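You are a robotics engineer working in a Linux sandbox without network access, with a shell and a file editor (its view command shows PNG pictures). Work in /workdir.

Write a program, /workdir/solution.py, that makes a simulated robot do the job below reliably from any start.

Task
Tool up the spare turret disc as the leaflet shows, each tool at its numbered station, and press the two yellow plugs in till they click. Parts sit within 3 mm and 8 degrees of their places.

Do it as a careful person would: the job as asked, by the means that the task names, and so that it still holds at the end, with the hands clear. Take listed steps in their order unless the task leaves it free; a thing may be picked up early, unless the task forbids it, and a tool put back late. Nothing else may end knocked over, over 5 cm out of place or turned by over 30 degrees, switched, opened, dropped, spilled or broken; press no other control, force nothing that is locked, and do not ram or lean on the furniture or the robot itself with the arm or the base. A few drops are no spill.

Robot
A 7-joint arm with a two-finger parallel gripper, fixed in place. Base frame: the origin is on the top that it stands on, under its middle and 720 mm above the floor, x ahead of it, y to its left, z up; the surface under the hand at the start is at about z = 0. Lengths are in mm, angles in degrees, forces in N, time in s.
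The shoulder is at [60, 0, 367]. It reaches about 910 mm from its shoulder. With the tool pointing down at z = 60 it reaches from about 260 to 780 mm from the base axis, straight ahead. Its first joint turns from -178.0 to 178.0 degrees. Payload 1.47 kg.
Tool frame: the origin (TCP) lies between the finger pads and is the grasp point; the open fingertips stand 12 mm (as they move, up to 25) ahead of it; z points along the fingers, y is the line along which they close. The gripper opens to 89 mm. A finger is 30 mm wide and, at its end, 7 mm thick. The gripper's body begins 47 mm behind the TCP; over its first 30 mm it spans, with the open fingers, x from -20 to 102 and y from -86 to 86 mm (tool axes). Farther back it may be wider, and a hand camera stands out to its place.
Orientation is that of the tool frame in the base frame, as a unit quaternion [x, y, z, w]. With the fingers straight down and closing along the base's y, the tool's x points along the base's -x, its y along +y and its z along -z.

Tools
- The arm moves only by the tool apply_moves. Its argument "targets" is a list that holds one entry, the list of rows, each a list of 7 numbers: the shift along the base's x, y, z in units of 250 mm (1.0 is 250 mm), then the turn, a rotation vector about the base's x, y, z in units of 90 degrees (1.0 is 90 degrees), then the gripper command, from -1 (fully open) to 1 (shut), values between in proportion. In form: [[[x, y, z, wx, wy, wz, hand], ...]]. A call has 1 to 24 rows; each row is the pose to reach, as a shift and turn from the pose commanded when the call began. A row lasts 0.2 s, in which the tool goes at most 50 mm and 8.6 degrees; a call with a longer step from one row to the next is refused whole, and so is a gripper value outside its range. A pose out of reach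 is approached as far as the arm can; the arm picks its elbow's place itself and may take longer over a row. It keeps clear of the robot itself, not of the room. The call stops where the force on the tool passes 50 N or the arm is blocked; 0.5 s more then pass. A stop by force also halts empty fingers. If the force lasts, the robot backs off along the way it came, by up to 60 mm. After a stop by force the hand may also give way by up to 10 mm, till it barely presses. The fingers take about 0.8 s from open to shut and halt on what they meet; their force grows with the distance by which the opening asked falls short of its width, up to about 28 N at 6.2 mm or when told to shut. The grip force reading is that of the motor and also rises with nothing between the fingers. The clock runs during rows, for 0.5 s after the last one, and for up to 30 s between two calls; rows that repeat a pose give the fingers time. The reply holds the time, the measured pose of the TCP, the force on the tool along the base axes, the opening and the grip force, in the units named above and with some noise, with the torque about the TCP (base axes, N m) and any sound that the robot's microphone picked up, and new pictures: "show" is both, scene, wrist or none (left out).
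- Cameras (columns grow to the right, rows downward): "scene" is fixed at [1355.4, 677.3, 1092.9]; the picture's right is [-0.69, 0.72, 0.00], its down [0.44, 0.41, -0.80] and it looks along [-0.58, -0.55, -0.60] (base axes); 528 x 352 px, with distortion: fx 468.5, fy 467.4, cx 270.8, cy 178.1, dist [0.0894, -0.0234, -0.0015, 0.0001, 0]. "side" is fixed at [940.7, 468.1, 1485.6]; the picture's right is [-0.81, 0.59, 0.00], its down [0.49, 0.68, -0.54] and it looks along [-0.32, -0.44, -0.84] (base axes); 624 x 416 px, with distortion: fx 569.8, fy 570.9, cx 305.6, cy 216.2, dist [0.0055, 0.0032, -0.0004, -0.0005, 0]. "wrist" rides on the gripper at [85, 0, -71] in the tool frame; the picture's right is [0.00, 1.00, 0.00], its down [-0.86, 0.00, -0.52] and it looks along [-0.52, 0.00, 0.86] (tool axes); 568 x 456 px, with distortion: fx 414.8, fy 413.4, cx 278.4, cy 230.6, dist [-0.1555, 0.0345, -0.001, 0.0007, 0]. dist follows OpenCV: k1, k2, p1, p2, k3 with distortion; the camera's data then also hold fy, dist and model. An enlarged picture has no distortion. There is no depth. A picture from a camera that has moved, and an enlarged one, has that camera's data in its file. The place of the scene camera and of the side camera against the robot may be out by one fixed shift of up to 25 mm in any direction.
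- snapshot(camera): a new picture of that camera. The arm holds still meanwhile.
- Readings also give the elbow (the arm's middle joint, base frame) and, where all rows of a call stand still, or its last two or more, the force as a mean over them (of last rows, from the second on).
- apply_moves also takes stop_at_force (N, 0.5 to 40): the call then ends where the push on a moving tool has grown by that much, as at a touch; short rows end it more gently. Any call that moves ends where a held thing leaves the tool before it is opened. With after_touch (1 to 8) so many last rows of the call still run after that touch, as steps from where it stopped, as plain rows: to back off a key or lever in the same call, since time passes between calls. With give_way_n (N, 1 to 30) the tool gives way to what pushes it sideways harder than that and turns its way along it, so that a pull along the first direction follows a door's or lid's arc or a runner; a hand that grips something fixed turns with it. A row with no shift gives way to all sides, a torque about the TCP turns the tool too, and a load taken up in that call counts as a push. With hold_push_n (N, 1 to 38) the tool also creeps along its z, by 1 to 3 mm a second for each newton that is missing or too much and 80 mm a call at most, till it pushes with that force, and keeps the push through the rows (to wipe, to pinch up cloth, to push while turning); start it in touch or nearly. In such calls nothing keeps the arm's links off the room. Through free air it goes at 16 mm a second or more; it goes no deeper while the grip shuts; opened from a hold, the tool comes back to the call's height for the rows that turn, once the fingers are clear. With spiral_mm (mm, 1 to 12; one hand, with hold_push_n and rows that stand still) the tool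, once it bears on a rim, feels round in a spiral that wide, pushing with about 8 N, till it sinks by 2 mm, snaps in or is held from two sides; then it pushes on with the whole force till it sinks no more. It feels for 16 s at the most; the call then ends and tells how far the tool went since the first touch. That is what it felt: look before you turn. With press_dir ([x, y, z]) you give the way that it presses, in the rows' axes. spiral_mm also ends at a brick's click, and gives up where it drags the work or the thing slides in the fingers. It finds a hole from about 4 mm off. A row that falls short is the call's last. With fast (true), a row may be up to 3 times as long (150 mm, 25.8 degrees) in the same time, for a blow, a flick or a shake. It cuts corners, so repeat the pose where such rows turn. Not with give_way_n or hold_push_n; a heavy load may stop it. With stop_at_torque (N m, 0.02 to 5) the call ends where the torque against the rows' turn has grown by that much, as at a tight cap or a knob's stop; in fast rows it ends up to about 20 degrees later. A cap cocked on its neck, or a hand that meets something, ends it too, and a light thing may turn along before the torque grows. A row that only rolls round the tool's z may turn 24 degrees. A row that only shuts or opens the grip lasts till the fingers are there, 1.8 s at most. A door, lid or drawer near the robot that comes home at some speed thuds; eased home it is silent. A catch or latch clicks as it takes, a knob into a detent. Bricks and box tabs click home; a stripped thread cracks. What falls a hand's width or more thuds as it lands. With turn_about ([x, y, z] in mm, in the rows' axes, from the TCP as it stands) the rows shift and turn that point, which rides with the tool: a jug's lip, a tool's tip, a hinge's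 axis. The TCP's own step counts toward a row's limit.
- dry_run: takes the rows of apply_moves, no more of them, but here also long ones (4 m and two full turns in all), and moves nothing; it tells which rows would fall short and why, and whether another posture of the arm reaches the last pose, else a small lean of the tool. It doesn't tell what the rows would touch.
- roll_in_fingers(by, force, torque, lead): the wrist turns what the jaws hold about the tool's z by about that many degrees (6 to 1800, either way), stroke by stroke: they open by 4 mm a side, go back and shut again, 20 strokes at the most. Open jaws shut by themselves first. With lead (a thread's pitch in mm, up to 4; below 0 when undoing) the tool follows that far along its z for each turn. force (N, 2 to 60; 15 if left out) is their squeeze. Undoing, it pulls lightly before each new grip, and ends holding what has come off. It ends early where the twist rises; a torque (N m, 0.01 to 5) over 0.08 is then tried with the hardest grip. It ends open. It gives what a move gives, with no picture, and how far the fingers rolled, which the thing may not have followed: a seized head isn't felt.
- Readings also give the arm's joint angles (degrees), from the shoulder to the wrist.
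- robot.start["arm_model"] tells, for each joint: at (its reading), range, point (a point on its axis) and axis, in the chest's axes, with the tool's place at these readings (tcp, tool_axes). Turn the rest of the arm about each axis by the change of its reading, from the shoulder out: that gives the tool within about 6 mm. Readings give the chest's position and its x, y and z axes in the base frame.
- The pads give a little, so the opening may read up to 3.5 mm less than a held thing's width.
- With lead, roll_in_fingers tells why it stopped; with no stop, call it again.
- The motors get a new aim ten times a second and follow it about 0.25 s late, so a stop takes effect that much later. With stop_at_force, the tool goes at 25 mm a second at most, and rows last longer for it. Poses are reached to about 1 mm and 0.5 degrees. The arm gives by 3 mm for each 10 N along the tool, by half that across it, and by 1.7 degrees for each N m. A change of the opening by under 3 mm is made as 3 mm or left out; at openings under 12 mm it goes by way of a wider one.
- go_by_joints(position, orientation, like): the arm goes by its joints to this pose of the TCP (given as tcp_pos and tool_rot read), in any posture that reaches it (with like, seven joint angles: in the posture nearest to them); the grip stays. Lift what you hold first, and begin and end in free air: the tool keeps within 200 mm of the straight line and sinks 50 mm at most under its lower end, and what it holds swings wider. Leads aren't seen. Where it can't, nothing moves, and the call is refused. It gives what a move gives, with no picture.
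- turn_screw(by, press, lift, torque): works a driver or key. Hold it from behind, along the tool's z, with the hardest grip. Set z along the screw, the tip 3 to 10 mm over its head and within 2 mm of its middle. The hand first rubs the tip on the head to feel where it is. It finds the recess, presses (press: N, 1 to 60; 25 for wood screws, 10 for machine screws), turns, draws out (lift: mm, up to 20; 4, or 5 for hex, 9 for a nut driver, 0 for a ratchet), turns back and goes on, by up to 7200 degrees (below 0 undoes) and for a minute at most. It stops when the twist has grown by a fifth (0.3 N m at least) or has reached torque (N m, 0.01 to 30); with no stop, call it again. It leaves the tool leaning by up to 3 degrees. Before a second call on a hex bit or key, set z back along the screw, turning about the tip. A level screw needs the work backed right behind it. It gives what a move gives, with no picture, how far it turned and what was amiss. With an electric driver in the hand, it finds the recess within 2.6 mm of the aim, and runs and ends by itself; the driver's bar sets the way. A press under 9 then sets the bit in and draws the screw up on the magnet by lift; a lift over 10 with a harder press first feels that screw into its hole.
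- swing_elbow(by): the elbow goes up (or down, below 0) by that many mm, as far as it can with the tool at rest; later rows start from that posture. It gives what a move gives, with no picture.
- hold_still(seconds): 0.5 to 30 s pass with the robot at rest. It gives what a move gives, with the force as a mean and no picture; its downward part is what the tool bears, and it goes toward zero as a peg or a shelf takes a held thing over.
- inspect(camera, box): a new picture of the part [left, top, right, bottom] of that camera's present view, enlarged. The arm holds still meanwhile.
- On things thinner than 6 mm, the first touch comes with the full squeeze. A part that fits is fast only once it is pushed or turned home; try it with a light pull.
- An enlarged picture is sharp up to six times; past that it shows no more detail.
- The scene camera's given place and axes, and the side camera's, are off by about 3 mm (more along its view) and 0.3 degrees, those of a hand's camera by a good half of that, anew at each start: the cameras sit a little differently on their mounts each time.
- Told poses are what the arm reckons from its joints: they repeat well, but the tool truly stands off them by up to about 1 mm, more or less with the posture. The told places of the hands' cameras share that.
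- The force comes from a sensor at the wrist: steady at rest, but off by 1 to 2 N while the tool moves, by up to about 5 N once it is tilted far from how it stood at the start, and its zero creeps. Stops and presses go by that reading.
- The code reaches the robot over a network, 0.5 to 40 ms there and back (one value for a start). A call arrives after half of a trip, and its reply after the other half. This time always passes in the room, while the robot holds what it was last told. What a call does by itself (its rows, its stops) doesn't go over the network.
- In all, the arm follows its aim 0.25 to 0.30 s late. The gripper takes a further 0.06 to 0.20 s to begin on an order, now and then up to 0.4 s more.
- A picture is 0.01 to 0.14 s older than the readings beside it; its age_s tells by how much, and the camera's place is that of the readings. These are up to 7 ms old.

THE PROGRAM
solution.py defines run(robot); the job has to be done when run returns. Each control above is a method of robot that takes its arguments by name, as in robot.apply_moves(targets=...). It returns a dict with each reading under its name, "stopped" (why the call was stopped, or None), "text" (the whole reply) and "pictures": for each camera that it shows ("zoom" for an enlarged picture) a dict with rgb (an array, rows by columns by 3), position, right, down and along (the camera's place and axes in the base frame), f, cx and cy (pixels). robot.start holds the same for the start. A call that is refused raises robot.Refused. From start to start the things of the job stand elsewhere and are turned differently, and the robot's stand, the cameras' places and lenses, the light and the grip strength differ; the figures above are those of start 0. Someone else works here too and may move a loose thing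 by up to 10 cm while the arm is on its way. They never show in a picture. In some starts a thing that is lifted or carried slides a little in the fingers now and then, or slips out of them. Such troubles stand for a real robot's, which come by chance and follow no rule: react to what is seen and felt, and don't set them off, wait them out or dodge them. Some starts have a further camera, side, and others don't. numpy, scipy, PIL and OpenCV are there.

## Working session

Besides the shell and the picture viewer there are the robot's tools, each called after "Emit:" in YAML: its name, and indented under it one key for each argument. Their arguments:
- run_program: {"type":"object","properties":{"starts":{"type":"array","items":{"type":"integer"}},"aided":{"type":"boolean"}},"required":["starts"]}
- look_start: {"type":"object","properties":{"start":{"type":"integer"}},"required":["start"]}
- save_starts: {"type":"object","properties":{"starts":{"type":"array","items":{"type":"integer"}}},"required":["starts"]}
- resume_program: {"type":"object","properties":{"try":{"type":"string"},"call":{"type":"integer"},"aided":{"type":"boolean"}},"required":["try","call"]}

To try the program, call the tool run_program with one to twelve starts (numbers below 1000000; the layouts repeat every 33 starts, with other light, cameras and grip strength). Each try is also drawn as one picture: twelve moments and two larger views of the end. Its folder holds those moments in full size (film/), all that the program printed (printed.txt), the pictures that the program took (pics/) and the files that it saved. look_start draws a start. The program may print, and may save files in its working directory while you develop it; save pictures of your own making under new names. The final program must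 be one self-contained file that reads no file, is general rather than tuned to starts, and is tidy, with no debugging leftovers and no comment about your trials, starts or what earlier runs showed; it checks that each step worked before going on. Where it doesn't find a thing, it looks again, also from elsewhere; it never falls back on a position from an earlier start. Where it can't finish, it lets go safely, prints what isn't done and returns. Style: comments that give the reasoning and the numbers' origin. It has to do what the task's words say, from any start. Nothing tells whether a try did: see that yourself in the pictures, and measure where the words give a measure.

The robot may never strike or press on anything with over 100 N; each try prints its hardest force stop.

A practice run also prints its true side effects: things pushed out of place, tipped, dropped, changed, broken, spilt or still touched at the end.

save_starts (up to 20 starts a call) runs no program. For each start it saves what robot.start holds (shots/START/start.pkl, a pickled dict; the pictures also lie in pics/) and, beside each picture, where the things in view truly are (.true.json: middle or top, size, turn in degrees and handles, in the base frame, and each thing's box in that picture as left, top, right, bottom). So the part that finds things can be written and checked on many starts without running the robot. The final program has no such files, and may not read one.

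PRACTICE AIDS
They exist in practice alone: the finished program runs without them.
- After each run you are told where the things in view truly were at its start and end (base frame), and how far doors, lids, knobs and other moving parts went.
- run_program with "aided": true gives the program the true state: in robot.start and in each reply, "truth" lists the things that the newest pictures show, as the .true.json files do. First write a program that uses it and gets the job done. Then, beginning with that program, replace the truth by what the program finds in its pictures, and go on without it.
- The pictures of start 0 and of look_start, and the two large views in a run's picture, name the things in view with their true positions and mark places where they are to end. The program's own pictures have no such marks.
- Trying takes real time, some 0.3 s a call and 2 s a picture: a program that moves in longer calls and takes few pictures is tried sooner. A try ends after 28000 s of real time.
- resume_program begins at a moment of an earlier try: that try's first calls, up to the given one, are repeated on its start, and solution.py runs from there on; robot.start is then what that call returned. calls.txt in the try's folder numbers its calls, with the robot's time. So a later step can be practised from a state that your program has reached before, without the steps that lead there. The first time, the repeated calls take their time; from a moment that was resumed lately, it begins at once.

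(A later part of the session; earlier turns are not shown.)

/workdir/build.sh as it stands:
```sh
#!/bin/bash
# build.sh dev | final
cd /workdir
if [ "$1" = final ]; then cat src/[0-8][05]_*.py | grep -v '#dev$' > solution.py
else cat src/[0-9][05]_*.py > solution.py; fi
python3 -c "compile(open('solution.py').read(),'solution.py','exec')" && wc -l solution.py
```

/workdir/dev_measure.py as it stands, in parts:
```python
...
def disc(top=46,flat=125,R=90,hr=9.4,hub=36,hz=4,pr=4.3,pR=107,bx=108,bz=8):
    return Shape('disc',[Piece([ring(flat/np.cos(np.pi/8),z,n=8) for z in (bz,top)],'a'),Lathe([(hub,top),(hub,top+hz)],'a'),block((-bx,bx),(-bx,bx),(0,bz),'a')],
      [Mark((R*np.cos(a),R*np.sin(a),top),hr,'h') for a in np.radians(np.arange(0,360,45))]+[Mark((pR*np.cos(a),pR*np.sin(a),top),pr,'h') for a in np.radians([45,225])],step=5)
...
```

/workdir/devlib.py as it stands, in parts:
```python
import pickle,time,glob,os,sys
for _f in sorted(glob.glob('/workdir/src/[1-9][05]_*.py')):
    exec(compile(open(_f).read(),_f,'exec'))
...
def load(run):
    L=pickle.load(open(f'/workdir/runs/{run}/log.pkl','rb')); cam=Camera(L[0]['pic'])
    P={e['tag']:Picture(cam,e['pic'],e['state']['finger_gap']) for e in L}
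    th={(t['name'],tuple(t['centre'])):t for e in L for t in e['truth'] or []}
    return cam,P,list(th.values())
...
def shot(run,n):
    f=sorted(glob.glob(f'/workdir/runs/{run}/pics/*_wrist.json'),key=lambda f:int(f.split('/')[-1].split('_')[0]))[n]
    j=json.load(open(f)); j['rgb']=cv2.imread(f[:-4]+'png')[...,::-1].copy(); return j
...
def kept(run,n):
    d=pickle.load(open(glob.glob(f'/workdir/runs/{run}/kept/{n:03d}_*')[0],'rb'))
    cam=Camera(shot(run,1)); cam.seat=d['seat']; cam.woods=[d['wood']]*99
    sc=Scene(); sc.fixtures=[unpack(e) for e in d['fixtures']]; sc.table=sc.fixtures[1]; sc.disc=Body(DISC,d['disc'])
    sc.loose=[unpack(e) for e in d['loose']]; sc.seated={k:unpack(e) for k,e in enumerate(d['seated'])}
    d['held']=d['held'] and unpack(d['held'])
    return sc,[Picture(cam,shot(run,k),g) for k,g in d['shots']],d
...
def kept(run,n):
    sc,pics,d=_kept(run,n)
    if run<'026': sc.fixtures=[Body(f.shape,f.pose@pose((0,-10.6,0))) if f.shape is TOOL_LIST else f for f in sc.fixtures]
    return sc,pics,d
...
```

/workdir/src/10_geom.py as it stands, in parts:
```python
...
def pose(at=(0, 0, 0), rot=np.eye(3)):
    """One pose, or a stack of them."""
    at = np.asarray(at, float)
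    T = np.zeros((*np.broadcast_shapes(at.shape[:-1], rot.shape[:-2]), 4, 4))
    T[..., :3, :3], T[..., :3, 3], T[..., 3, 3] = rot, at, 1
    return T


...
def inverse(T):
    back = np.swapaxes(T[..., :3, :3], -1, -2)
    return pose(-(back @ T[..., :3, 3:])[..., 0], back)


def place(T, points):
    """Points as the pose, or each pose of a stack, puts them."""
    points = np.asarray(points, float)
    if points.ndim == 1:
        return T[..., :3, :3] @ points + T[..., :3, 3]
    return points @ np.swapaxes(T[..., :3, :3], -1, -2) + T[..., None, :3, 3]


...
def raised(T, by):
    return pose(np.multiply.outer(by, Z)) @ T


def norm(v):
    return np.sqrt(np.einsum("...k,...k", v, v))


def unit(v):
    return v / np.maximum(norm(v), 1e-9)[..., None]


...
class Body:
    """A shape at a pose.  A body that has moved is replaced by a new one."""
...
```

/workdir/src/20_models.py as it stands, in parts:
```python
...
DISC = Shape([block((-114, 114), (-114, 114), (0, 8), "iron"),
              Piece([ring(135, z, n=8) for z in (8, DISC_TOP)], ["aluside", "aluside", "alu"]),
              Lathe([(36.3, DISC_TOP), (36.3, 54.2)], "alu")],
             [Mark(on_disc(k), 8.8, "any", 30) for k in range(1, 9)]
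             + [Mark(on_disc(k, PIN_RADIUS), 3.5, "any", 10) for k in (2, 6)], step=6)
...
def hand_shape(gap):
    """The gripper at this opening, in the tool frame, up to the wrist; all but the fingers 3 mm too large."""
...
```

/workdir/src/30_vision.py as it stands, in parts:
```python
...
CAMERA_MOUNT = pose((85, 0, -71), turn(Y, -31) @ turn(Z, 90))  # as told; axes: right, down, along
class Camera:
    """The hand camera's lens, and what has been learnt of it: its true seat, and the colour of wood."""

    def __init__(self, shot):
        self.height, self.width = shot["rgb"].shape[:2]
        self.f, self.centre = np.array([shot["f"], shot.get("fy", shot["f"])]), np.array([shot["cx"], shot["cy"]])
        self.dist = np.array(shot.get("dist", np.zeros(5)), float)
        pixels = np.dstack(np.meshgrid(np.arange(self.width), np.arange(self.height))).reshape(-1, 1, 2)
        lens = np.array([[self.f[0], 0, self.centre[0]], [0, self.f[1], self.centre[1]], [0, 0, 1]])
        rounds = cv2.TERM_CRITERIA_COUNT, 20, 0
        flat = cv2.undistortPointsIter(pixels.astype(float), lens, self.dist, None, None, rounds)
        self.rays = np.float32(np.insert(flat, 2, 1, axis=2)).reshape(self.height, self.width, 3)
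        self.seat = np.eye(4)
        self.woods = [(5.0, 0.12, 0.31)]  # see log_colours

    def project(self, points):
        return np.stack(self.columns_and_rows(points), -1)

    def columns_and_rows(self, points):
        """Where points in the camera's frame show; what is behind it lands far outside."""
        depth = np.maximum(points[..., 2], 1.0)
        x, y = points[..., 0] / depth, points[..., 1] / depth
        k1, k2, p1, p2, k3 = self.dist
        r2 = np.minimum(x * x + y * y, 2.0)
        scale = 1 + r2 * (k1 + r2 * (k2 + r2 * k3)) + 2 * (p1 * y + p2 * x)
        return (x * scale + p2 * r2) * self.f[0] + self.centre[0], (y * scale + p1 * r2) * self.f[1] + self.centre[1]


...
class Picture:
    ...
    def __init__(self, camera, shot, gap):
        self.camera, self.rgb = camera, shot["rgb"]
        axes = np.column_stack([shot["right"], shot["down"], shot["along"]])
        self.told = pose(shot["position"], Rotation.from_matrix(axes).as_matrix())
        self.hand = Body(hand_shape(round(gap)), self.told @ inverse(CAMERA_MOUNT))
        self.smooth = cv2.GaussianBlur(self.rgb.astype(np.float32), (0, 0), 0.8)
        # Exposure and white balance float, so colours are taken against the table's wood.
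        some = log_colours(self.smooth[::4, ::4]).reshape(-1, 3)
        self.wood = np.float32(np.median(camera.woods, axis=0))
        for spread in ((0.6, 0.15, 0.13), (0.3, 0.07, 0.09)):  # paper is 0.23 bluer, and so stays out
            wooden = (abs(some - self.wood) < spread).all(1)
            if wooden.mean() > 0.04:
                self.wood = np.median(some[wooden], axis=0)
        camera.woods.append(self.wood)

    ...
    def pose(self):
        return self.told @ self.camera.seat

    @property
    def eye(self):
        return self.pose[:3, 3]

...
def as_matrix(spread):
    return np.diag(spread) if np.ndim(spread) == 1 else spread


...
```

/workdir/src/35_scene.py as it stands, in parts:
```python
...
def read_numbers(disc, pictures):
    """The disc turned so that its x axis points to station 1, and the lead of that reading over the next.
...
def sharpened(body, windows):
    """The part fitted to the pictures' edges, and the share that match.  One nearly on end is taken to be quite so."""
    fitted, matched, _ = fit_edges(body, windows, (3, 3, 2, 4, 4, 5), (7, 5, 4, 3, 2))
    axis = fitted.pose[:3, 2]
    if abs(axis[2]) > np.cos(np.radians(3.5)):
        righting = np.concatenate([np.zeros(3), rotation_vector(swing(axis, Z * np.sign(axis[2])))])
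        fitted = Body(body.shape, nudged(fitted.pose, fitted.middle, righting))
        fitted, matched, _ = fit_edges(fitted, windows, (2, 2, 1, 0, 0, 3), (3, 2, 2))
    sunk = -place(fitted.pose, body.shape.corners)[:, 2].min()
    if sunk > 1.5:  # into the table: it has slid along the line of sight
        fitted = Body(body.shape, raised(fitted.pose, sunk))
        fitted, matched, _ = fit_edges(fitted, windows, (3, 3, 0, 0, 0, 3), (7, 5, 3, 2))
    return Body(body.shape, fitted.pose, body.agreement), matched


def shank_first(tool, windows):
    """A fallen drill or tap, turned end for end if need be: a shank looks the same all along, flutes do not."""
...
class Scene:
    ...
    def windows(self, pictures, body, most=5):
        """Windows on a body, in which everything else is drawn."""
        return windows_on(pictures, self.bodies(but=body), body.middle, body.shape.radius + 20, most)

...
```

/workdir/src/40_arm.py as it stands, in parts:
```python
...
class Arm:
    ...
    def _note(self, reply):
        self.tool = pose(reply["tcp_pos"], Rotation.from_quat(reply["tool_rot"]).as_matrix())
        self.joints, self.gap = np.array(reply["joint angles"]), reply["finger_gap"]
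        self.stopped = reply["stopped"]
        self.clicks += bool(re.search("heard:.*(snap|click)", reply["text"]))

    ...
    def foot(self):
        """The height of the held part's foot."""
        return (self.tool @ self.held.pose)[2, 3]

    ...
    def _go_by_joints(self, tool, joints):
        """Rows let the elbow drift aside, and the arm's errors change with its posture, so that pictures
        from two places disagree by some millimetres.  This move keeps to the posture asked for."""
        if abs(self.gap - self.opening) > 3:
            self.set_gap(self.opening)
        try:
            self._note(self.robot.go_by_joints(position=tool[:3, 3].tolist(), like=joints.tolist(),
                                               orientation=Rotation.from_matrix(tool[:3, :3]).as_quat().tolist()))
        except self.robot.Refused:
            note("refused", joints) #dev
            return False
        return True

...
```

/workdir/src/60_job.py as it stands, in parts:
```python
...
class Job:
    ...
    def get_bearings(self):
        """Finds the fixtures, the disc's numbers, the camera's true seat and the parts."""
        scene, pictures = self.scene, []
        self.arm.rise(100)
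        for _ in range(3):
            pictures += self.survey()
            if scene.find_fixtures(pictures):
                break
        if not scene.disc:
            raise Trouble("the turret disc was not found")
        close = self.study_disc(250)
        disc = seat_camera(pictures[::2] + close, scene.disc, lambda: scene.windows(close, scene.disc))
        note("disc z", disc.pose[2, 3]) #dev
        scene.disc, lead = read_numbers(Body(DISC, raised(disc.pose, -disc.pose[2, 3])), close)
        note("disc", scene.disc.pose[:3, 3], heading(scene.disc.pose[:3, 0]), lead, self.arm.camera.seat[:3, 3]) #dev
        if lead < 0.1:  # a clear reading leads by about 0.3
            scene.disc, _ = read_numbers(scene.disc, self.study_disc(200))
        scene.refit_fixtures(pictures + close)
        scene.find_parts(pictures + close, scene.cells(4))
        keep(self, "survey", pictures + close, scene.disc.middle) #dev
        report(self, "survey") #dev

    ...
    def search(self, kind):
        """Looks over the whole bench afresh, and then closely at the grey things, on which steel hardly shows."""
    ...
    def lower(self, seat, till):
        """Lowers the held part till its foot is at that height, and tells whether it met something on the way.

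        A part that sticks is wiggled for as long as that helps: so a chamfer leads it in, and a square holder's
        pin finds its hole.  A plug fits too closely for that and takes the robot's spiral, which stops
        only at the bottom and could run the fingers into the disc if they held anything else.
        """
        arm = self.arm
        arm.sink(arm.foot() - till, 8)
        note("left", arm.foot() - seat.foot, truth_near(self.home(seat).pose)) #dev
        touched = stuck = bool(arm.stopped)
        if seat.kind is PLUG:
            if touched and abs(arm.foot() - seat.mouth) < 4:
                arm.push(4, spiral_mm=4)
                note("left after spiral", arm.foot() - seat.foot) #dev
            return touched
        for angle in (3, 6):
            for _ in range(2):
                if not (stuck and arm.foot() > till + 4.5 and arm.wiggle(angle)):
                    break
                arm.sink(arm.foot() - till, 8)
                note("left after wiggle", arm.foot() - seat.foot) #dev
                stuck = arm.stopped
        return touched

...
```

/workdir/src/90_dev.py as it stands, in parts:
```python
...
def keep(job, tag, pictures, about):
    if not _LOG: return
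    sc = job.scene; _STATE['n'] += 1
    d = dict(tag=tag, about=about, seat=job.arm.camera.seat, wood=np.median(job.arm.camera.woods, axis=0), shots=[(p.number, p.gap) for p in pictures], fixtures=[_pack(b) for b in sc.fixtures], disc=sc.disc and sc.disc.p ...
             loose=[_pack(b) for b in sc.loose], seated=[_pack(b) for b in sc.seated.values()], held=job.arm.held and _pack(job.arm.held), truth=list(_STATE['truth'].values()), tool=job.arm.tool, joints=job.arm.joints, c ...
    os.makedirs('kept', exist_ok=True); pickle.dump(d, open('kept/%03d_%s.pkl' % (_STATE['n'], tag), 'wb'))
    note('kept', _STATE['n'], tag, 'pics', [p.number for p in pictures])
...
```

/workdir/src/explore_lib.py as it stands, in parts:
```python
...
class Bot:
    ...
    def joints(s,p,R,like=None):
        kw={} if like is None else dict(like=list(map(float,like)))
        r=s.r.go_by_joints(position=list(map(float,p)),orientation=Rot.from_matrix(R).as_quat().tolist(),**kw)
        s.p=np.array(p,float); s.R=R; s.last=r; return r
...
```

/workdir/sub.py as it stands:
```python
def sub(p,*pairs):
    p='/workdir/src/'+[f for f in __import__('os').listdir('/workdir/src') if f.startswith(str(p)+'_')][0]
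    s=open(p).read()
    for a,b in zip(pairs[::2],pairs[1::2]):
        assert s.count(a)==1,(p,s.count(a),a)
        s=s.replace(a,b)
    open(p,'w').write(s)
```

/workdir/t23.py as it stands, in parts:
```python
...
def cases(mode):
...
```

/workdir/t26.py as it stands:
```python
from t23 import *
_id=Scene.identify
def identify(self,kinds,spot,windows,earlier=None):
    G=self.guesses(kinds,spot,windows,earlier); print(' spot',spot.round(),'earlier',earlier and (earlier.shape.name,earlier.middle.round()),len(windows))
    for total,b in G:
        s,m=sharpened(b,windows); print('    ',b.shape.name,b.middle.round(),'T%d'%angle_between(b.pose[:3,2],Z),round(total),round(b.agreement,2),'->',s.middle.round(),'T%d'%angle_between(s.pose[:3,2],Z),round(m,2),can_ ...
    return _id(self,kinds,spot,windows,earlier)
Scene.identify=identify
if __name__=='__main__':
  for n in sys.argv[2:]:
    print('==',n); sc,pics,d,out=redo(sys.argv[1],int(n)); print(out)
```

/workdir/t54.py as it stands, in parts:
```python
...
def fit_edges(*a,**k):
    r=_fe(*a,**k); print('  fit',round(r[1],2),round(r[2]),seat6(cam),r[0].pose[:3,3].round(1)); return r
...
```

```bash
cd /workdir && python3 - <<'E'
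import glob,re,numpy as np
R=[]
for r in sorted(glob.glob('runs/03[0-6]_*')+glob.glob('runs/04*')):
    try: L=open(r+'/log.txt').read()
    except: continue
    z=re.search(r'disc z (\S+)',L); p=[float(a) for a in re.findall(r'pressed (\S+) 1',L)]
    ez=[float(a) for a in re.findall(r'close plug \[[^\]]*39\] e\[\S+ \S+ (\S+)\]',L)]
    hz=[float(a) for a in re.findall(r'ERR \[\S+ \S+ (\S+)\] T[01]/[01]',L)]
    s=re.search(r'disc \[.*\] \S+ \S+ \[(.*)\]',L)
    if z and p and ez and hz: R.append((r[5:],float(z[1]),np.median(p),np.median(ez),np.median(hz),float(s[1].split()[2])))
R.sort(key=lambda r:r[1])
for r in R[:8]+R[-8:]: print(r[0],*('%.2f'%v for v in r[1:]))
A=np.array([r[1:] for r in R]); print(len(A),'mean',A.mean(0).round(2),'sd',A.std(0).round(2)); print(np.corrcoef(A.T).round(2))
E
grep -n "DISC_TOP\|DISC =" src/20_models.py | head
```

```text
041_start115 -2.89 -2.31 -4.40 -1.80 -2.20
040_start115 -2.65 -2.16 -4.35 -1.50 -2.40
030_start54 -1.68 -0.31 -0.65 0.20 -1.50
040_start124 -1.68 -0.41 0.30 0.00 2.80
030_start53 -1.60 -0.51 -0.20 0.10 4.50
040_start125 -1.60 -0.46 0.25 0.30 2.50
036_start82 -1.54 -0.26 0.00 0.40 3.00
034_start63 -1.53 0.04 0.70 0.30 2.40
035_start76 -0.90 0.04 0.15 0.20 -2.10
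036_start83 -0.74 0.04 0.05 0.30 -0.10
036_start91 -0.71 0.24 1.00 0.70 2.70
035_start73 -0.65 0.69 1.15 0.90 -0.50
032_start58 -0.58 0.29 0.95 0.70 -1.40
041_start96 -0.40 0.94 0.85 1.10 1.20
034_start68 -0.07 1.09 2.00 1.30 -2.80
033_start59 0.16 1.89 2.65 3.10 0.20
56 mean [-1.23 -0.08  0.23  0.35  0.03] sd [0.46 0.57 1.06 0.61 2.44]
[[1.   0.91 0.81 0.85 0.1 ]
 [0.91 1.   0.91 0.93 0.03]
 [0.81 0.91 1.   0.84 0.1 ]
 [0.85 0.93 0.84 1.   0.03]
 [0.1  0.03 0.1  0.03 1.  ]]
27:DISC_TOP = 50.0
33:    return turn(Z, 45 * (station - 1)) @ (radius, 0, DISC_TOP)
36:DISC = Shape([block((-114, 114), (-114, 114), (0, 8), "iron"),
37:              Piece([ring(135, z, n=8) for z in (8, DISC_TOP)], ["aluside", "aluside", "alu"]),
38:              Lathe([(36.3, DISC_TOP), (36.3, 54.2)], "alu")],
```

```bash
cd /workdir && awk '$2>=70 && $2<=252' runs/041_start115/log.txt | grep -v " kept " | cut -c1-150
```

```text
 35   72.3     close plug [ 518 -290   39] e[-0.9 2.3 -3.9] T0/0 dy0 (999.26 0.89 0.76)
 35   72.3 direct 1.50
 35   72.3 grasp 18 [0.0 0.0 46.2] lean 0.00 0.00 gap 36.00 36.00 short 0.00 [-32 38 0 111 0 31 -3] [-77 12 0 153 0 14 -2]
 38   77.1 hover [-0.0 0.0 0.0] 0.74 0.94 643.02 yellow[518.0, -290.0, 39.0] y180 T0
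 41   82.8 gap 17.90 [-0.1 0.0 -0.2]
 45   88.0 held (0.73 (0.67 541.35)) choice 0 1.00 moved [-0.2 0.7 -0.3] -0.86 ERR [0.3 1.2 -1.9] T0/0
 45   88.0 hole [0.2 -0.6 -0.0] (0.82 24392.28)
 47   89.5 held (0.76 (0.51 450.57)) choice 0 1.00 moved [0.0 0.1 -0.1] 0.13 ERR [-0.2 1.4 -1.9] T0/1
 47   89.5 hole [0.2 -0.6 -0.0] (0.81 21010.59)
 48   90.6 aim [0.1 0.4] short 0.00 
 49   92.5 left 9.26 yellow[137.0, -343.0, 79.0] y134 T1
 51   95.0 feel 4.71 False
 52   97.1 feel -4.57 False
 56  100.3 held (0.70 (0.62 529.99)) choice 0 1.00 moved [-0.1 0.3 -0.0] -0.65 ERR [0.1 1.8 -2.3] T1/1
 56  100.3 hole [0.3 -0.6 -0.0] (0.78 23846.66)
 58  101.3 held (0.72 (0.52 460.34)) choice 0 1.00 moved [0.0 -0.1 0.1] 0.09 ERR [0.3 1.7 -2.4] T0/0
 58  101.3 hole [0.4 -0.8 -0.0] (0.80 21049.22)
 59  102.3 aim [0.2 0.5] short 0.00 
 60  104.1 left 8.85 yellow[137.0, -344.0, 80.0] y134 T0
 62  105.3 held (0.74 (0.63 518.89)) choice 0 1.00 moved [-0.0 0.1 -0.0] -0.02 ERR [0.1 1.9 -2.6] T0/0
 62  105.3 hole [0.2 -0.6 -0.0] (0.79 23643.67)
 64  107.2 held (0.76 (0.57 507.16)) choice 0 1.00 moved [-0.0 0.0 -0.0] -0.13 ERR [0.6 1.9 -2.0] T0/1
 64  107.2 hole [0.3 -0.6 -0.0] (0.81 23318.46)
 65  108.3 aim [-1.1 -0.5] short 0.00 
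 66  110.7 left 3.30 yellow[138.0, -341.0, 80.0] y134 T1
 72  121.0   .. heard: snap
 72  121.0 pressed -2.56 1
 75  123.9 after True 0.74 533.52 yellow[136.0, -344.0, 53.0] y133 T0
 75  123.9 ==== plug at station 8
 80  130.0     close plug [ 584 -290   39] e[-0.9 3.1 -4.9] T0/0 dy0 (927.23 0.78 0.79)
 80  130.0 direct 1.63
 80  130.0 grasp 18 [0.0 0.0 46.2] lean 0.00 0.00 gap 36.00 36.00 short 0.00 [-29 46 0 96 0 38 7] [-46 6 0 164 0 10 -1]
 83  134.4 hover [-0.4 -0.4 0.0] 0.77 0.98 636.13 yellow[584.0, -290.0, 39.0] y180 T0
 86  139.8 gap 17.90 [-0.5 -0.0 0.5]
 90  144.6 held (0.69 (0.50 595.98)) choice 0 1.00 moved [0.0 -0.1 0.3] -0.12 ERR [-0.8 1.8 -2.1] T0/1
 90  144.6 hole [-0.0 -1.7 -0.0] (0.83 22961.77)
 92  146.0 held (0.67 (0.34 444.39)) choice 0 1.00 moved [0.2 -0.2 0.3] 0.10 ERR [-1.1 1.7 -2.0] T0/0
 92  146.0 hole [-0.1 -1.6 -0.0] (0.85 20161.73)
 93  147.0 aim [-0.3 0.5] short 0.00 
 94  148.9 left 9.93 yellow[266.0, -218.0, 79.0] y171 T0
 96  151.4 feel 5.02 False
 97  153.7 feel -4.81 False
101  156.7 held (0.64 (0.46 531.09)) choice 0 1.00 moved [-0.0 -0.0 0.1] -0.20 ERR [-0.8 1.3 -1.5] T0/0
101  156.7 hole [-0.2 -1.7 -0.0] (0.86 20812.16)
103  157.6 held (0.66 (0.39 451.99)) choice 0 1.00 moved [0.0 -0.0 0.0] 0.08 ERR [-0.8 1.9 -1.7] T0/0
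103  157.6 hole [-0.2 -1.4 -0.0] (0.84 20537.89)
104  158.5 aim [-0.4 0.2] short 0.00 
105  160.3 left 9.87 yellow[265.0, -218.0, 79.0] y171 T0
107  162.7 feel 4.74 False
108  164.9 feel -4.74 False
112  167.9 held (0.64 (0.46 529.84)) choice 0 1.00 moved [-0.0 0.0 0.0] -0.10 ERR [-1.0 1.0 -1.6] T0/0
112  167.9 hole [-0.3 -1.8 -0.0] (0.86 20586.15)
114  168.8 held (0.68 (0.38 456.77)) choice 0 1.00 moved [0.0 -0.0 0.0] 0.04 ERR [-0.5 1.7 -1.9] T0/0
114  168.8 hole [-0.1 -1.5 -0.0] (0.81 19894.72)
115  169.6 aim [-0.4 0.2] short 0.00 
116  171.4 left 9.58 yellow[265.0, -216.0, 79.0] y171 T0
118  173.9 feel 4.60 False
119  176.0 feel -4.95 False
123  179.0 held (0.67 (0.46 520.29)) choice 0 1.00 moved [0.0 0.0 0.0] -0.08 ERR [-0.9 1.3 -1.4] T0/1
123  179.0 hole [-0.3 -1.5 -0.0] (0.82 20866.96)
125  179.9 held (0.70 (0.36 434.84)) choice 0 1.00 moved [0.0 -0.0 0.0] 0.01 ERR [-0.7 1.3 -1.5] T0/0
125  179.9 hole [-0.3 -0.9 -0.0] (0.83 20475.49)
126  180.8 aim [-0.5 0.5] short 0.00 
127  182.6 left 10.51 yellow[266.0, -218.0, 79.0] y171 T0
128  188.8   .. the tool went since the first touch: [-2.0, -0.2, -3.4] stopped in row 8: it sank and bears again, or is held from two sides; the comm
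128  188.8 left after spiral 7.11
129  190.0 TROUBLE the plug did not go into its hole
132  196.2 held (0.69 (0.65 593.67)) choice 0 1.00 moved [0.2 0.0 0.0] -0.36 ERR [1.8 0.1 -2.8] T0/1
136  203.0 ==== plug at station 8
141  207.6     close plug [-322 -240   17] e[2.6 -1.5 0.0] T0/0 dy0 (1563.52 0.95 0.35)
141  207.6 direct 1.65
141  207.6 grasp 18 [3.3 -0.0 46.0] lean 7.50 7.50 gap 36.00 36.00 short 0.00 [-144 33 -2 125 -4 30 -22] [-46 9 -0 157 -0 22 -1]
144  212.1 hover [-0.5 0.3 0.0] 0.57 0.99 786.97 yellow[-322.0, -240.0, 17.0] y70 T0
147  217.6 gap 17.60 [-0.8 -0.0 -0.1]
150  223.0 held (0.28 (0.43 498.40)) choice 9 1.59 moved [-0.4 0.3 -3.2] -0.92 ERR [1.4 3.2 -1.0] T0/1
150  223.0 hole [0.3 -0.7 -0.0] (0.86 21805.18)
152  224.3 held (0.66 (0.35 544.56)) choice 0 1.00 moved [-0.0 -0.0 -0.0] -0.03 ERR [1.4 2.7 -1.4] T0/1
152  224.3 hole [0.2 -1.0 -0.0] (0.84 20049.75)
153  225.2 aim [1.0 0.5] short 0.00 
154  227.0 left 10.21 yellow[263.0, -218.0, 79.0] y145 T1
155  233.7   .. the tool went since the first touch: [-0.3, 0.8, -6.1] stopped in row 8: it sank and bears again, or is held from two sides; the comma
155  233.7 left after spiral 3.92
161  243.8   .. heard: snap
161  243.8 pressed -2.06 1
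164  246.7 after True 0.88 501.92 yellow[264.0, -216.0, 53.0] y145 T0
164  246.7 ==== square holder at station 2
```

```bash
cd /workdir && sed -n 1,75p src/20_models.py; grep -n "def seen_edges" -A32 src/10_geom.py; grep -n "class Mark" -A22 src/10_geom.py
```

```text
# -------------------------------------------------- what the things look like

# Each finish as mean and spread of its colour against the table's wood (see Picture.colours):
# first as it looks when lit from above, then in shade or on a side that mirrors the table.
FINISHES = {
    "wood": [((0.0, 0.0, 0.0), (0.13, 0.02, 0.03)), ((-0.35, 0.01, -0.02), (0.22, 0.045, 0.045))],
    "alu": [((0.42, -0.19, -0.3), (0.13, 0.04, 0.025))],
    "aluside": [((-0.3, -0.13, -0.2), (0.2, 0.07, 0.06))],
    "paper": [((0.28, -0.14, -0.23), (0.15, 0.02, 0.02)), ((-0.3, -0.16, -0.24), (0.45, 0.06, 0.06))],
    "orange": [((0.0, 0.31, 0.2), (0.11, 0.08, 0.08)), ((-0.7, 0.42, 0.35), (0.28, 0.1, 0.13))],
    "slate": [((-0.14, -0.25, -0.34), (0.12, 0.025, 0.02))],
    "iron": [((-0.45, -0.33, -0.36), (0.18, 0.04, 0.03)), ((0.2, -0.2, -0.31), (0.25, 0.04, 0.03))],
    "hole": [((-1.1, 0.1, 0.0), (0.28, 0.35, 0.35))],
    "black": [((-0.65, -0.21, -0.31), (0.32, 0.035, 0.03)), ((-1.05, -0.05, -0.14), (0.16, 0.09, 0.07))],
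    "steel": [((0.0, -0.21, -0.3), (0.3, 0.04, 0.03)), ((-0.4, -0.09, -0.14), (0.17, 0.055, 0.05)),
              ((-0.3, -0.05, -0.06), (0.12, 0.04, 0.05))],
    "brass": [((0.08, -0.01, 0.45), (0.2, 0.06, 0.15)), ((-0.62, 0.11, 0.58), (0.22, 0.09, 0.17))],
    "yellow": [((0.1, -0.06, 0.55), (0.13, 0.06, 0.17)), ((-0.3, 0.05, 1.0), (0.25, 0.07, 0.3))],
    "any": [],
}
PAINT = {name: k for k, name in enumerate(FINISHES)}

# All sizes below were measured with the hand's camera and by touch.

DISC_TOP = 50.0
STATION_RADIUS, PIN_RADIUS, NUMBER_RADIUS = 90.0, 107.0, 53.0


def on_disc(station, radius=STATION_RADIUS):
    """Stations count anticlockwise from the disc's x axis."""
    return turn(Z, 45 * (station - 1)) @ (radius, 0, DISC_TOP)


DISC = Shape([block((-114, 114), (-114, 114), (0, 8), "iron"),
              Piece([ring(135, z, n=8) for z in (8, DISC_TOP)], ["aluside", "aluside", "alu"]),
              Lathe([(36.3, DISC_TOP), (36.3, 54.2)], "alu")],
             [Mark(on_disc(k), 8.8, "any", 30) for k in range(1, 9)]
             + [Mark(on_disc(k, PIN_RADIUS), 3.5, "any", 10) for k in (2, 6)], step=6)
HOLDER_RACK = Shape([block((-128, 128), (-75.5, 75.5), (0, 36), "orange")],
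                    [Mark((x, y, 36), 9, "hole", 30) for x in (-99, -33, 33, 99) for y in (-40, 40)]
                    + [Mark((x, 57 * np.sign(x), 36), 3.5, "any", 10) for x in (-99, -33, 33, 99)], step=6)
TOOL_RACK = Shape([block((-108, 108), (-62, 62), (0, 32), ["any", "any", "slate"])],
                  [Mark((x, y, 32), r, "hole", 26.5) for x in (-84, -28, 28, 84) for y, r in ((-36, 6.8), (36, 10.8))],
                  step=6)


def sign_board(half_width, foot, back, top, depth, toe):
    """A printed board that faces along y and leans back, with the room that its stand takes."""
    xs = (-half_width, half_width)
    return Shape([Piece([rectangle(xs, (-3, 0), foot), rectangle(xs, (-back - 3, -back), top)], "paper"),
                  Piece([rectangle(xs, (-depth, -4), 0), rectangle(xs, (-back - 5, -back - 4), top - 2)], "any"),
                  block(xs, (-depth, toe), (0, min(foot, 6)), "any")], step=8)


LEAFLET = sign_board(210, 1, 152, 265, 193, 0)
TOOL_LIST = sign_board(125, 26, 107, 230, 118, 20)

# The plate that the arm stands on, the arm's foot and the mast behind it, in the base frame.
MOUNT = Shape([block((-148, 139), (-134, 221), (0, 102), "any"), Lathe([(66, 100), (66, 400)], "any", (60, 0)),
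               Lathe([(50, 100), (50, 400)], "any", (-100, 170))])


@dataclass(eq=False)
class Hold:
    """Two opposite sides that the pads can take, with points half-way between the places that they touch."""
    axis: np.ndarray
    width: float
    points: np.ndarray


def round_hold(radius, low, high):
    return Hold(Y, 2 * radius, grid([0], [0], np.arange(low + 0.5, high)))

288:    def seen_edges(self, eye):
289-        """Points, directions and lengths of the edges that show from `eye`, in the shape's frame."""
290-        rows = self.edge_rows
291-        ways = unit(eye - rows[:, :3])
292-        one, other = (ways * rows[:, 6:9]).sum(1), (ways * rows[:, 9:12]).sum(1)
293-        shows = (one * other < 0) | ((rows[:, 12] > 0) & (np.maximum(one, other) > 0))
294-        rows, ways = rows[shows], ways[shows]
295-        rows = rows[~self.hidden(rows[:, :3], ways)]
296-        return rows[:, :3], rows[:, 3:6], rows[:, 13]
297-
298-
299-@dataclass(eq=False)
300-class Body:
301-    """A shape at a pose.  A body that has moved is replaced by a new one."""
302-    shape: Shape
303-    pose: np.ndarray
304-    agreement: float = 1.0  # how well the pictures bore it out
305-    patches: dict = field(default_factory=dict)
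306-
307-    @property
308-    def middle(self):
309-        return place(self.pose, self.shape.middle)
310-
311-    def patch(self, margin):
312-        """Its height on a 1 mm grid, widened by `margin` (narrowed if below 0), and that grid's first cell."""
313-        if 0 not in self.patches:
314-            corners = place(self.pose, self.shape.corners)[:, :2]
315-            low, high = np.floor(corners.min(0)).astype(int), np.ceil(corners.max(0)).astype(int) + 1
316-            cells, sky = np.mgrid[low[0]:high[0], low[1]:high[1]], 1000.0
317-            starts, down = place(inverse(self.pose), np.dstack([*cells, np.full(high - low, sky)])), -self.pose[2, :3]
318-            fall = np.concatenate([np.min([piece.cast(some, down)[0] for piece in self.shape.pieces], axis=0)
319-                                   for some in in_lots(starts.reshape(-1, 3), 4000)]).reshape(high - low).clip(max=sky)
320-            heights = sky - fall
210:class Mark:
211-    """A round patch on an upper face: a screw head, a chamfer or, with a depth, a hole."""
212-    at: tuple
213-    radius: float
214-    paint: str
215-    depth: float = 0
216-
217-    def covers(self, points):
218-        off = points - self.at
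219-        return (norm(off[..., :2]) < self.radius) & (abs(off[..., 2]) < 1)
220-
221-
222-class Shape:
223-    """Convex pieces and marks, with the points on their edges and faces that pictures are matched to."""
224-
225-    def __init__(self, pieces, marks=(), step=2.5):
226-        self.pieces, self.marks, self.step = pieces, marks, step
227-        self.corners = np.vstack([p.corners for p in pieces])
228-        self.middle = (self.corners.min(0) + self.corners.max(0)) / 2
229-        self.radius = norm(self.corners - self.middle).max()
230-
231-    def distance(self, points):
232-        return np.min([p.distance(points) for p in self.pieces], axis=0)
```

```bash
cd /workdir && cat > t58.py <<'E'
from devlib import *
import copy
def variant(sel):
    S=copy.copy(DISC); rows=DISC.edge_rows; S.__dict__['edge_rows']=rows[sel(rows)]; return S
rad=lambda rows:norm(rows[:,:2])
V=dict(all=variant(lambda r:rad(r)>-1),holes=variant(lambda r:(rad(r)>75)&(rad(r)<101)&(r[:,2]>49)),octa=variant(lambda r:(rad(r)>120)&(r[:,2]>49)),hub=variant(lambda r:rad(r)<40),low=variant(lambda r:r[:,2]<49))
for run in ['041_start92','041_start93','041_start94','041_start95','041_start96','041_start115','036_start83','036_start91','036_start82','033_start59']:
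    sc,pics,d=kept(run,1); close=pics[-3:]; W=sc.windows(close,sc.disc); out=[]
    b0,_,_=fit_edges(sc.disc,W,(1,1,3,0,0,1),(6,4,3,2,2))
    for k,S in V.items():
        b,m,c=fit_edges(Body(S,b0.pose),W,(1,1,3,0,0,1),(4,3,2,2)); out.append('%s %.2f m%.2f n%d'%(k,b.pose[2,3],m,c))
    L=open(f'runs/{run}/log.txt').read()
    print(run,*out,'pressed',np.median([float(a) for a in re.findall(r'pressed (\S+) 1',L)]),sep=' | ')
E
python3 t58.py
```

```text
041_start92 | all -1.32 m0.86 n840 | holes -0.98 m0.80 n320 | octa -1.37 m0.98 n292 | hub -1.77 m0.90 n175 | low -0.73 m0.77 n37 | pressed | -0.11
041_start93 | all -1.49 m0.84 n842 | holes -1.31 m0.77 n316 | octa -1.55 m0.99 n295 | hub -2.03 m0.89 n178 | low -1.29 m0.78 n39 | pressed | -0.46
041_start94 | all -1.53 m0.86 n865 | holes -1.33 m0.75 n311 | octa -1.51 m0.99 n297 | hub -2.17 m0.87 n175 | low -1.10 m0.62 n34 | pressed | 0.24000000000000002
041_start95 | all -1.51 m0.86 n833 | holes -1.46 m0.82 n324 | octa -1.45 m0.99 n290 | hub -2.28 m0.89 n177 | low -1.17 m0.77 n40 | pressed | -0.26
041_start96 | all -0.40 m0.83 n816 | holes -0.17 m0.79 n321 | octa -0.43 m0.99 n293 | hub -1.01 m0.88 n177 | low 0.72 m0.78 n38 | pressed | 0.94
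041_start115 | all -2.97 m0.75 n762 | holes -2.63 m0.72 n303 | octa -3.04 m0.96 n288 | hub -3.45 m0.90 n181 | low -2.41 m0.71 n37 | pressed | -2.31
036_start83 | all -0.75 m0.85 n843 | holes -0.65 m0.83 n343 | octa -0.77 m0.99 n296 | hub -1.45 m0.90 n179 | low -0.42 m0.73 n35 | pressed | 0.04
036_start91 | all -0.74 m0.86 n844 | holes -0.34 m0.80 n323 | octa -0.78 m0.99 n288 | hub -1.27 m0.87 n175 | low -0.25 m0.68 n32 | pressed | 0.24
036_start82 | all -1.57 m0.82 n813 | holes -1.42 m0.74 n308 | octa -1.56 m0.98 n293 | hub -2.11 m0.86 n171 | low -0.79 m0.64 n30 | pressed | -0.26
033_start59 | all 0.22 m0.59 n588 | holes 0.47 m0.60 n251 | octa 0.81 m0.71 n212 | hub -0.72 m0.61 n118 | low -0.23 m0.64 n32 | pressed | 1.8900000000000001
```

```bash
cd /workdir && cat > t59.py <<'E'
# aim bias at the plugs: (hole seen - true) - (part seen - true), in the hand's level axes
from devlib import *
R=[]
for run in sorted(os.path.basename(r) for g in ('03[0-6]_*','04*') for r in glob.glob('runs/'+g)):
    try: L=open(f'runs/{run}/log.txt').read().split('\n')
    except: continue
    m=re.search(r'disc \[(\S+) (\S+) ',"\n".join(L)); z=re.search(r'disc z (\S+)',"\n".join(L))
    if not m: continue
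    D=np.array([float(m[1]),float(m[2])]); T=np.round(D/10)*10
    if abs(D[1]-85)<3: continue
    seat=None
    for i,l in enumerate(L):
        if '====' in l: seat=l.split('====')[1].split()[0]; first=True
        if seat=='plug' and ' aim ' in l and first:
            first=False
            try:
                n=int(L[i-3].split()[3]); e=np.array(re.search(r'ERR \[(.*?)\]',L[i-2])[1].split(),float); h=np.array(re.search(r'hole \[(.*?)\]',L[i-1])[1].split(),float); a=np.array(re.search(r'aim \[(.*?)\]',l)[1].split(),float)
            except: continue
            d=pickle.load(open(glob.glob(f'runs/{run}/kept/{n:03d}_*')[0],'rb')); x=unit(d['tool'][:2,0]); y=np.array([-x[1],x[0]])
            err=(D-T+h[:2])-e[:2]; left=float(L[i+1].split()[3])
            R.append((float(z[1]),err@x,err@y,h[:2]@x,h[:2]@y,e[:2]@x,e[:2]@y,a@x,a@y,left,(err+a)@x,(err+a)@y))
R=np.array(R); print(len(R)); print('z errx erry holex holey partx party aimx aimy left totx toty'); print(R.mean(0).round(2)); print(R.std(0).round(2)); print(np.corrcoef(R.T)[0].round(2))
ok=R[:,9]<7; print(ok.mean(),R[ok].mean(0).round(2),R[~ok].mean(0).round(2),sep='\n'); print(np.sort(R[:,9]).round(1))
E
python3 t59.py
```

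```text
95
z errx erry holex holey partx party aimx aimy left totx toty
[-1.26  0.05 -0.26 -0.19 -0.05 -0.28  0.09  0.04  0.11  9.79  0.09 -0.15]
[0.51 1.16 0.79 0.55 0.59 0.66 0.52 0.48 0.48 2.91 1.2  1.03]
[ 1.   -0.06 -0.05 -0.6   0.12  0.71 -0.28 -0.07 -0.27  0.08 -0.08 -0.16]
0.2736842105263158
[-1.24 -0.46 -0.58 -0.39 -0.25 -0.24  0.24  0.1   0.15  5.24 -0.36 -0.44]
[-1.28  0.25 -0.14 -0.12  0.02 -0.29  0.04  0.01  0.09 11.51  0.26 -0.05]
[ 4.6  4.7  4.9  4.9  5.   5.   5.   5.1  5.1  5.1  5.1  5.2  5.2  5.2  5.3  5.3  5.3  5.3  5.4  5.5  5.5  5.5  5.5  5.8  5.9  6.   7.2  9.3  9.6  9.9 10.1 10.2 10.2 10.7 10.9 10.9 10.9 11.  11.
 11.  11.1 11.1 11.2 11.2 11.2 11.2 11.3 11.3 11.3 11.3 11.4 11.4 11.4 11.4 11.4 11.4 11.4 11.5 11.6 11.6 11.6 11.6 11.6 11.6 11.7 11.7 11.8 11.8 11.8 11.8 11.8 11.8 11.8 11.8 11.8 11.8 11.9 11.9
 12.  12.  12.  12.  12.2 12.3 12.3 12.4 12.5 12.5 12.5 12.6 12.7 12.8 12.8 12.9 13.8]
```

```bash
cd /workdir && python3 - <<'E'
from sub import sub
sub(30, '''    """The hand camera's lens, and what has been learnt of it: its true seat, and the colour of wood."""
''', '''    """The hand camera's lens, and what has been learnt with it."""
''', '''        self.seat = np.eye(4)
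        self.woods = [(5.0, 0.12, 0.31)]  # see log_colours
''', '''        self.seat = np.eye(4)  # how it truly sits on the hand, against the told place
        self.lift = 0.0  # how much higher the hand truly is than told
        self.woods = [(5.0, 0.12, 0.31)]  # the colour of the table in each picture, see log_colours
''', '''        self.camera, self.rgb = camera, shot["rgb"]
''', '''        self.camera, self.rgb, self.gap = camera, shot["rgb"], gap
''', '''        self.hand = Body(hand_shape(round(gap)), self.told @ inverse(CAMERA_MOUNT))
''', '', '''        return self.told @ self.camera.seat

''', '''        return raised(self.told @ self.camera.seat, self.camera.lift)

    @property
    def hand(self):
        return Body(hand_shape(round(self.gap)), raised(self.told @ inverse(CAMERA_MOUNT), self.camera.lift))

''')
sub(40, '''        self.tool = pose(reply["tcp_pos"], Rotation.from_quat(reply["tool_rot"]).as_matrix())
''', '''        self.tool = pose(reply["tcp_pos"] + self.camera.lift * Z, Rotation.from_quat(reply["tool_rot"]).as_matrix())
''', '''            self._note(self.robot.go_by_joints(position=tool[:3, 3].tolist(), like=joints.tolist(),
                                               orientation=Rotation.from_matrix(tool[:3, :3]).as_quat().tolist()))
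''', '''            self._note(self.robot.go_by_joints(position=(tool[:3, 3] - self.camera.lift * Z).tolist(),
                                               orientation=Rotation.from_matrix(tool[:3, :3]).as_quat().tolist(),
                                               like=joints.tolist()))
''')
sub(35, '''    if sunk > 1.5:  # into the table: it has slid along the line of sight
        fitted = Body(body.shape, raised(fitted.pose, sunk))
        fitted, matched, _ = fit_edges(fitted, windows, (3, 3, 0, 0, 0, 3), (7, 5, 3, 2))
''', '''    if sunk > 1.5:
        # Into the table: either it has slid along the line of sight, or the arm's heights are off in this place.
        fitted = Body(body.shape, raised(fitted.pose, sunk))
        slid_back, share, _ = fit_edges(fitted, windows, (3, 3, 0, 0, 0, 3), (7, 5, 3, 2))
        if sunk > 5 or share > 0.8 * matched:
            fitted, matched = slid_back, share
''')
sub(60, '''        scene.disc, lead = read_numbers(''', '''        # The disc stands on the table, so its height tells the arm's error.  It looks 1.2 mm lower than it feels.
        self.arm.camera.lift = -disc.pose[2, 3] - 1.2
        scene.disc, lead = read_numbers(''',
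'''            if touched and abs(arm.foot() - seat.mouth) < 4:
''', '''            if touched and -5.5 < arm.foot() - seat.mouth < 4:  # on the chamfer it is 2.5 mm down, in the hole 9
''')
sub(90, '''seat=job.arm.camera.seat, wood''', '''seat=job.arm.camera.seat, lift=job.arm.camera.lift, wood''')
E
sed -i "s/cam.seat=d\['seat'\]; /cam.seat=d['seat']; cam.lift=d.get('lift',0); /" devlib.py; grep -n "def raised" -A5 src/10_geom.py; ./build.sh dev; python3 t26.py 041_start115 62 63 48 | grep -v "^   \|spot" ; python3 t26.py 040_start115 64 40 58 65 | grep -v "^   \|spot \["
```

```text
75:def raised(T, by):
76-    return pose(np.multiply.outer(by, Z)) @ T
77-
78-
79-def norm(v):
80-    return np.sqrt(np.einsum("...k,...k", v, v))
2322 solution.py
== 62
[]
== 63
[]
== 48
[]
== 64
[]
== 40
[]
== 58
[]
== 65
[]
```

```bash
cd /workdir && sed -i "s#glob.glob('/workdir/src/\[1-9\]\[05\]_\*.py')#glob.glob('/workdir/'+os.environ.get('SRC','src')+'/[1-9][05]_*.py')#" devlib.py && head -3 devlib.py && python3 - <<'E'
import os
os.environ['RUNS']='02[6-9]_* 03[0-6]_* 04*'
from t23 import *
print(len(cases('bad')),len(cases('odd')),len(cases('all')))
E
```

```text
import pickle,time,glob,os,sys
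for _f in sorted(glob.glob('/workdir/'+os.environ.get('SRC','src')+'/[1-9][05]_*.py')):
    exec(compile(open(_f).read(),_f,'exec'))Traceback (most recent call last):
  File "<stdin>", line 4, in <module>
  File "/workdir/t23.py", line 7, in cases
    for l in open(f'runs/{run}/log.txt'):
             ~~~~^^^^^^^^^^^^^^^^^^^^^^^
FileNotFoundError: [Errno 2] No such file or directory: 'runs/031_start0/log.txt'
```

```bash
cd /workdir && sed -i "s#for r in glob.glob('runs/'+g)):#for r in glob.glob('runs/'+g) if os.path.exists(r+'/log.txt')):#" t23.py && python3 - <<'E'
import os
os.environ['RUNS']='02[6-9]_* 03[0-6]_* 04*'
from t23 import *
print(len(cases('bad')),len(cases('odd')),len(cases('all')))
E
export RUNS='02[6-9]_* 03[0-6]_* 04*' MODE=odd OMP_NUM_THREADS=1 OPENBLAS_NUM_THREADS=1
(python3 t23.py 0 > v/new0.txt 2>&1 & python3 t23.py 1 > v/new1.txt 2>&1; wait); tail -n1 v/new0.txt v/new1.txt; cat v/new[01].txt | wc -l
```

```text
85 473 2275
==> v/new0.txt <==
237 time 1.8102749591135274 24.769423723220825 MB 259

==> v/new1.txt <==
236 time 1.9556226841473983 24.319355487823486 MB 260
66
```

```bash
cd /workdir && export RUNS='02[6-9]_* 03[0-6]_* 04*' MODE=odd OMP_NUM_THREADS=1 OPENBLAS_NUM_THREADS=1 SRC=src_bak_037
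(python3 t23.py 0 > v/old0.txt 2>&1 & python3 t23.py 1 > v/old1.txt 2>&1; wait); diff <(cat v/old[01].txt | sort) <(cat v/new[01].txt | sort) | grep '^[<>]' | cut -c1-130
```

```text
< 030_start50 5 close MISSING spot drill [-121 -462    6] T90
< 040_start115 121 close MISSING sleeve [ -98 -482   19] T0
< 040_start115 123 close MISSING sleeve [ -98 -482   19] T0
< 040_start115 125 close MISSING sleeve [ -98 -482   19] T0
< 040_start115 40 close MISSING round holder [ 380 -455   32] T0
< 040_start115 51 close MISSING round holder [ 380 -455   32] T0
< 040_start115 58 close MISSING sleeve [ -98 -482   19] T0
< 040_start115 64 close MISSING sleeve [-185 -374   19] T0
< 040_start115 65 close MISSING sleeve [ -98 -482   19] T0
< 040_start115 66 close MISSING sleeve [-185 -374   19] T0
< 040_start115 67 close MISSING sleeve [ -98 -482   19] T0
< 040_start115 68 close MISSING sleeve [-185 -374   19] T0
< 040_start115 69 close MISSING sleeve [ -98 -482   19] T0
< 040_start115 71 close MISSING sleeve [-185 -374   19] T0
< 040_start115 72 close MISSING sleeve [ -98 -482   19] T0
< 040_start115 73 close MISSING sleeve [-185 -374   19] T0
< 040_start115 74 close MISSING sleeve [ -98 -482   19] T0
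< 040_start115 75 close MISSING sleeve [-185 -374   19] T0
< 040_start115 76 close MISSING sleeve [ -98 -482   19] T0
< 040_start115 78 close MISSING sleeve [-185 -374   19] T0
< 040_start115 79 close MISSING sleeve [ -98 -482   19] T0
< 040_start115 80 close MISSING sleeve [-185 -374   19] T0
< 040_start115 81 close MISSING sleeve [ -98 -482   19] T0
< 040_start115 82 close MISSING sleeve [-185 -374   19] T0
< 040_start115 83 close MISSING sleeve [ -98 -482   19] T0
< 040_start115 84 close MISSING sleeve [-185 -374   19] T0
< 040_start115 85 close MISSING sleeve [ -98 -482   19] T0
< 040_start115 86 close MISSING sleeve [-185 -374   19] T0
< 040_start115 94 close MISSING sleeve [ -98 -482   19] T0
< 040_start115 95 close MISSING sleeve [-185 -374   19] T0
< 040_start115 96 close MISSING sleeve [ -98 -482   19] T0
< 040_start115 97 close MISSING sleeve [-185 -374   19] T0
< 040_start115 98 close MISSING sleeve [ -98 -482   19] T0
< 041_start115 107 close MISSING sleeve [ -98 -482   19] T0
< 041_start115 109 close MISSING sleeve [ -98 -482   19] T0
< 041_start115 111 close MISSING sleeve [ -98 -482   19] T0
< 041_start115 62 close MISSING sleeve [ -98 -482   19] T0
< 041_start115 63 close MISSING sleeve [-185 -374   19] T0
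< 041_start115 70 close MISSING sleeve [ -98 -482   19] T0
< 041_start115 71 close MISSING sleeve [-185 -374   19] T0
< 041_start115 72 close MISSING sleeve [ -98 -482   19] T0
< 041_start115 79 close MISSING sleeve [ -98 -482   19] T0
< 041_start115 87 close MISSING sleeve [ -98 -482   19] T0
< 041_start115 89 close MISSING sleeve [ -98 -482   19] T0
< 236 time 1.9261730212276265 25.617486000061035 MB 261
< 237 time 1.7693115870157878 24.459043502807617 MB 256
> 236 time 1.9556226841473983 24.319355487823486 MB 260
> 237 time 1.8102749591135274 24.769423723220825 MB 259
```

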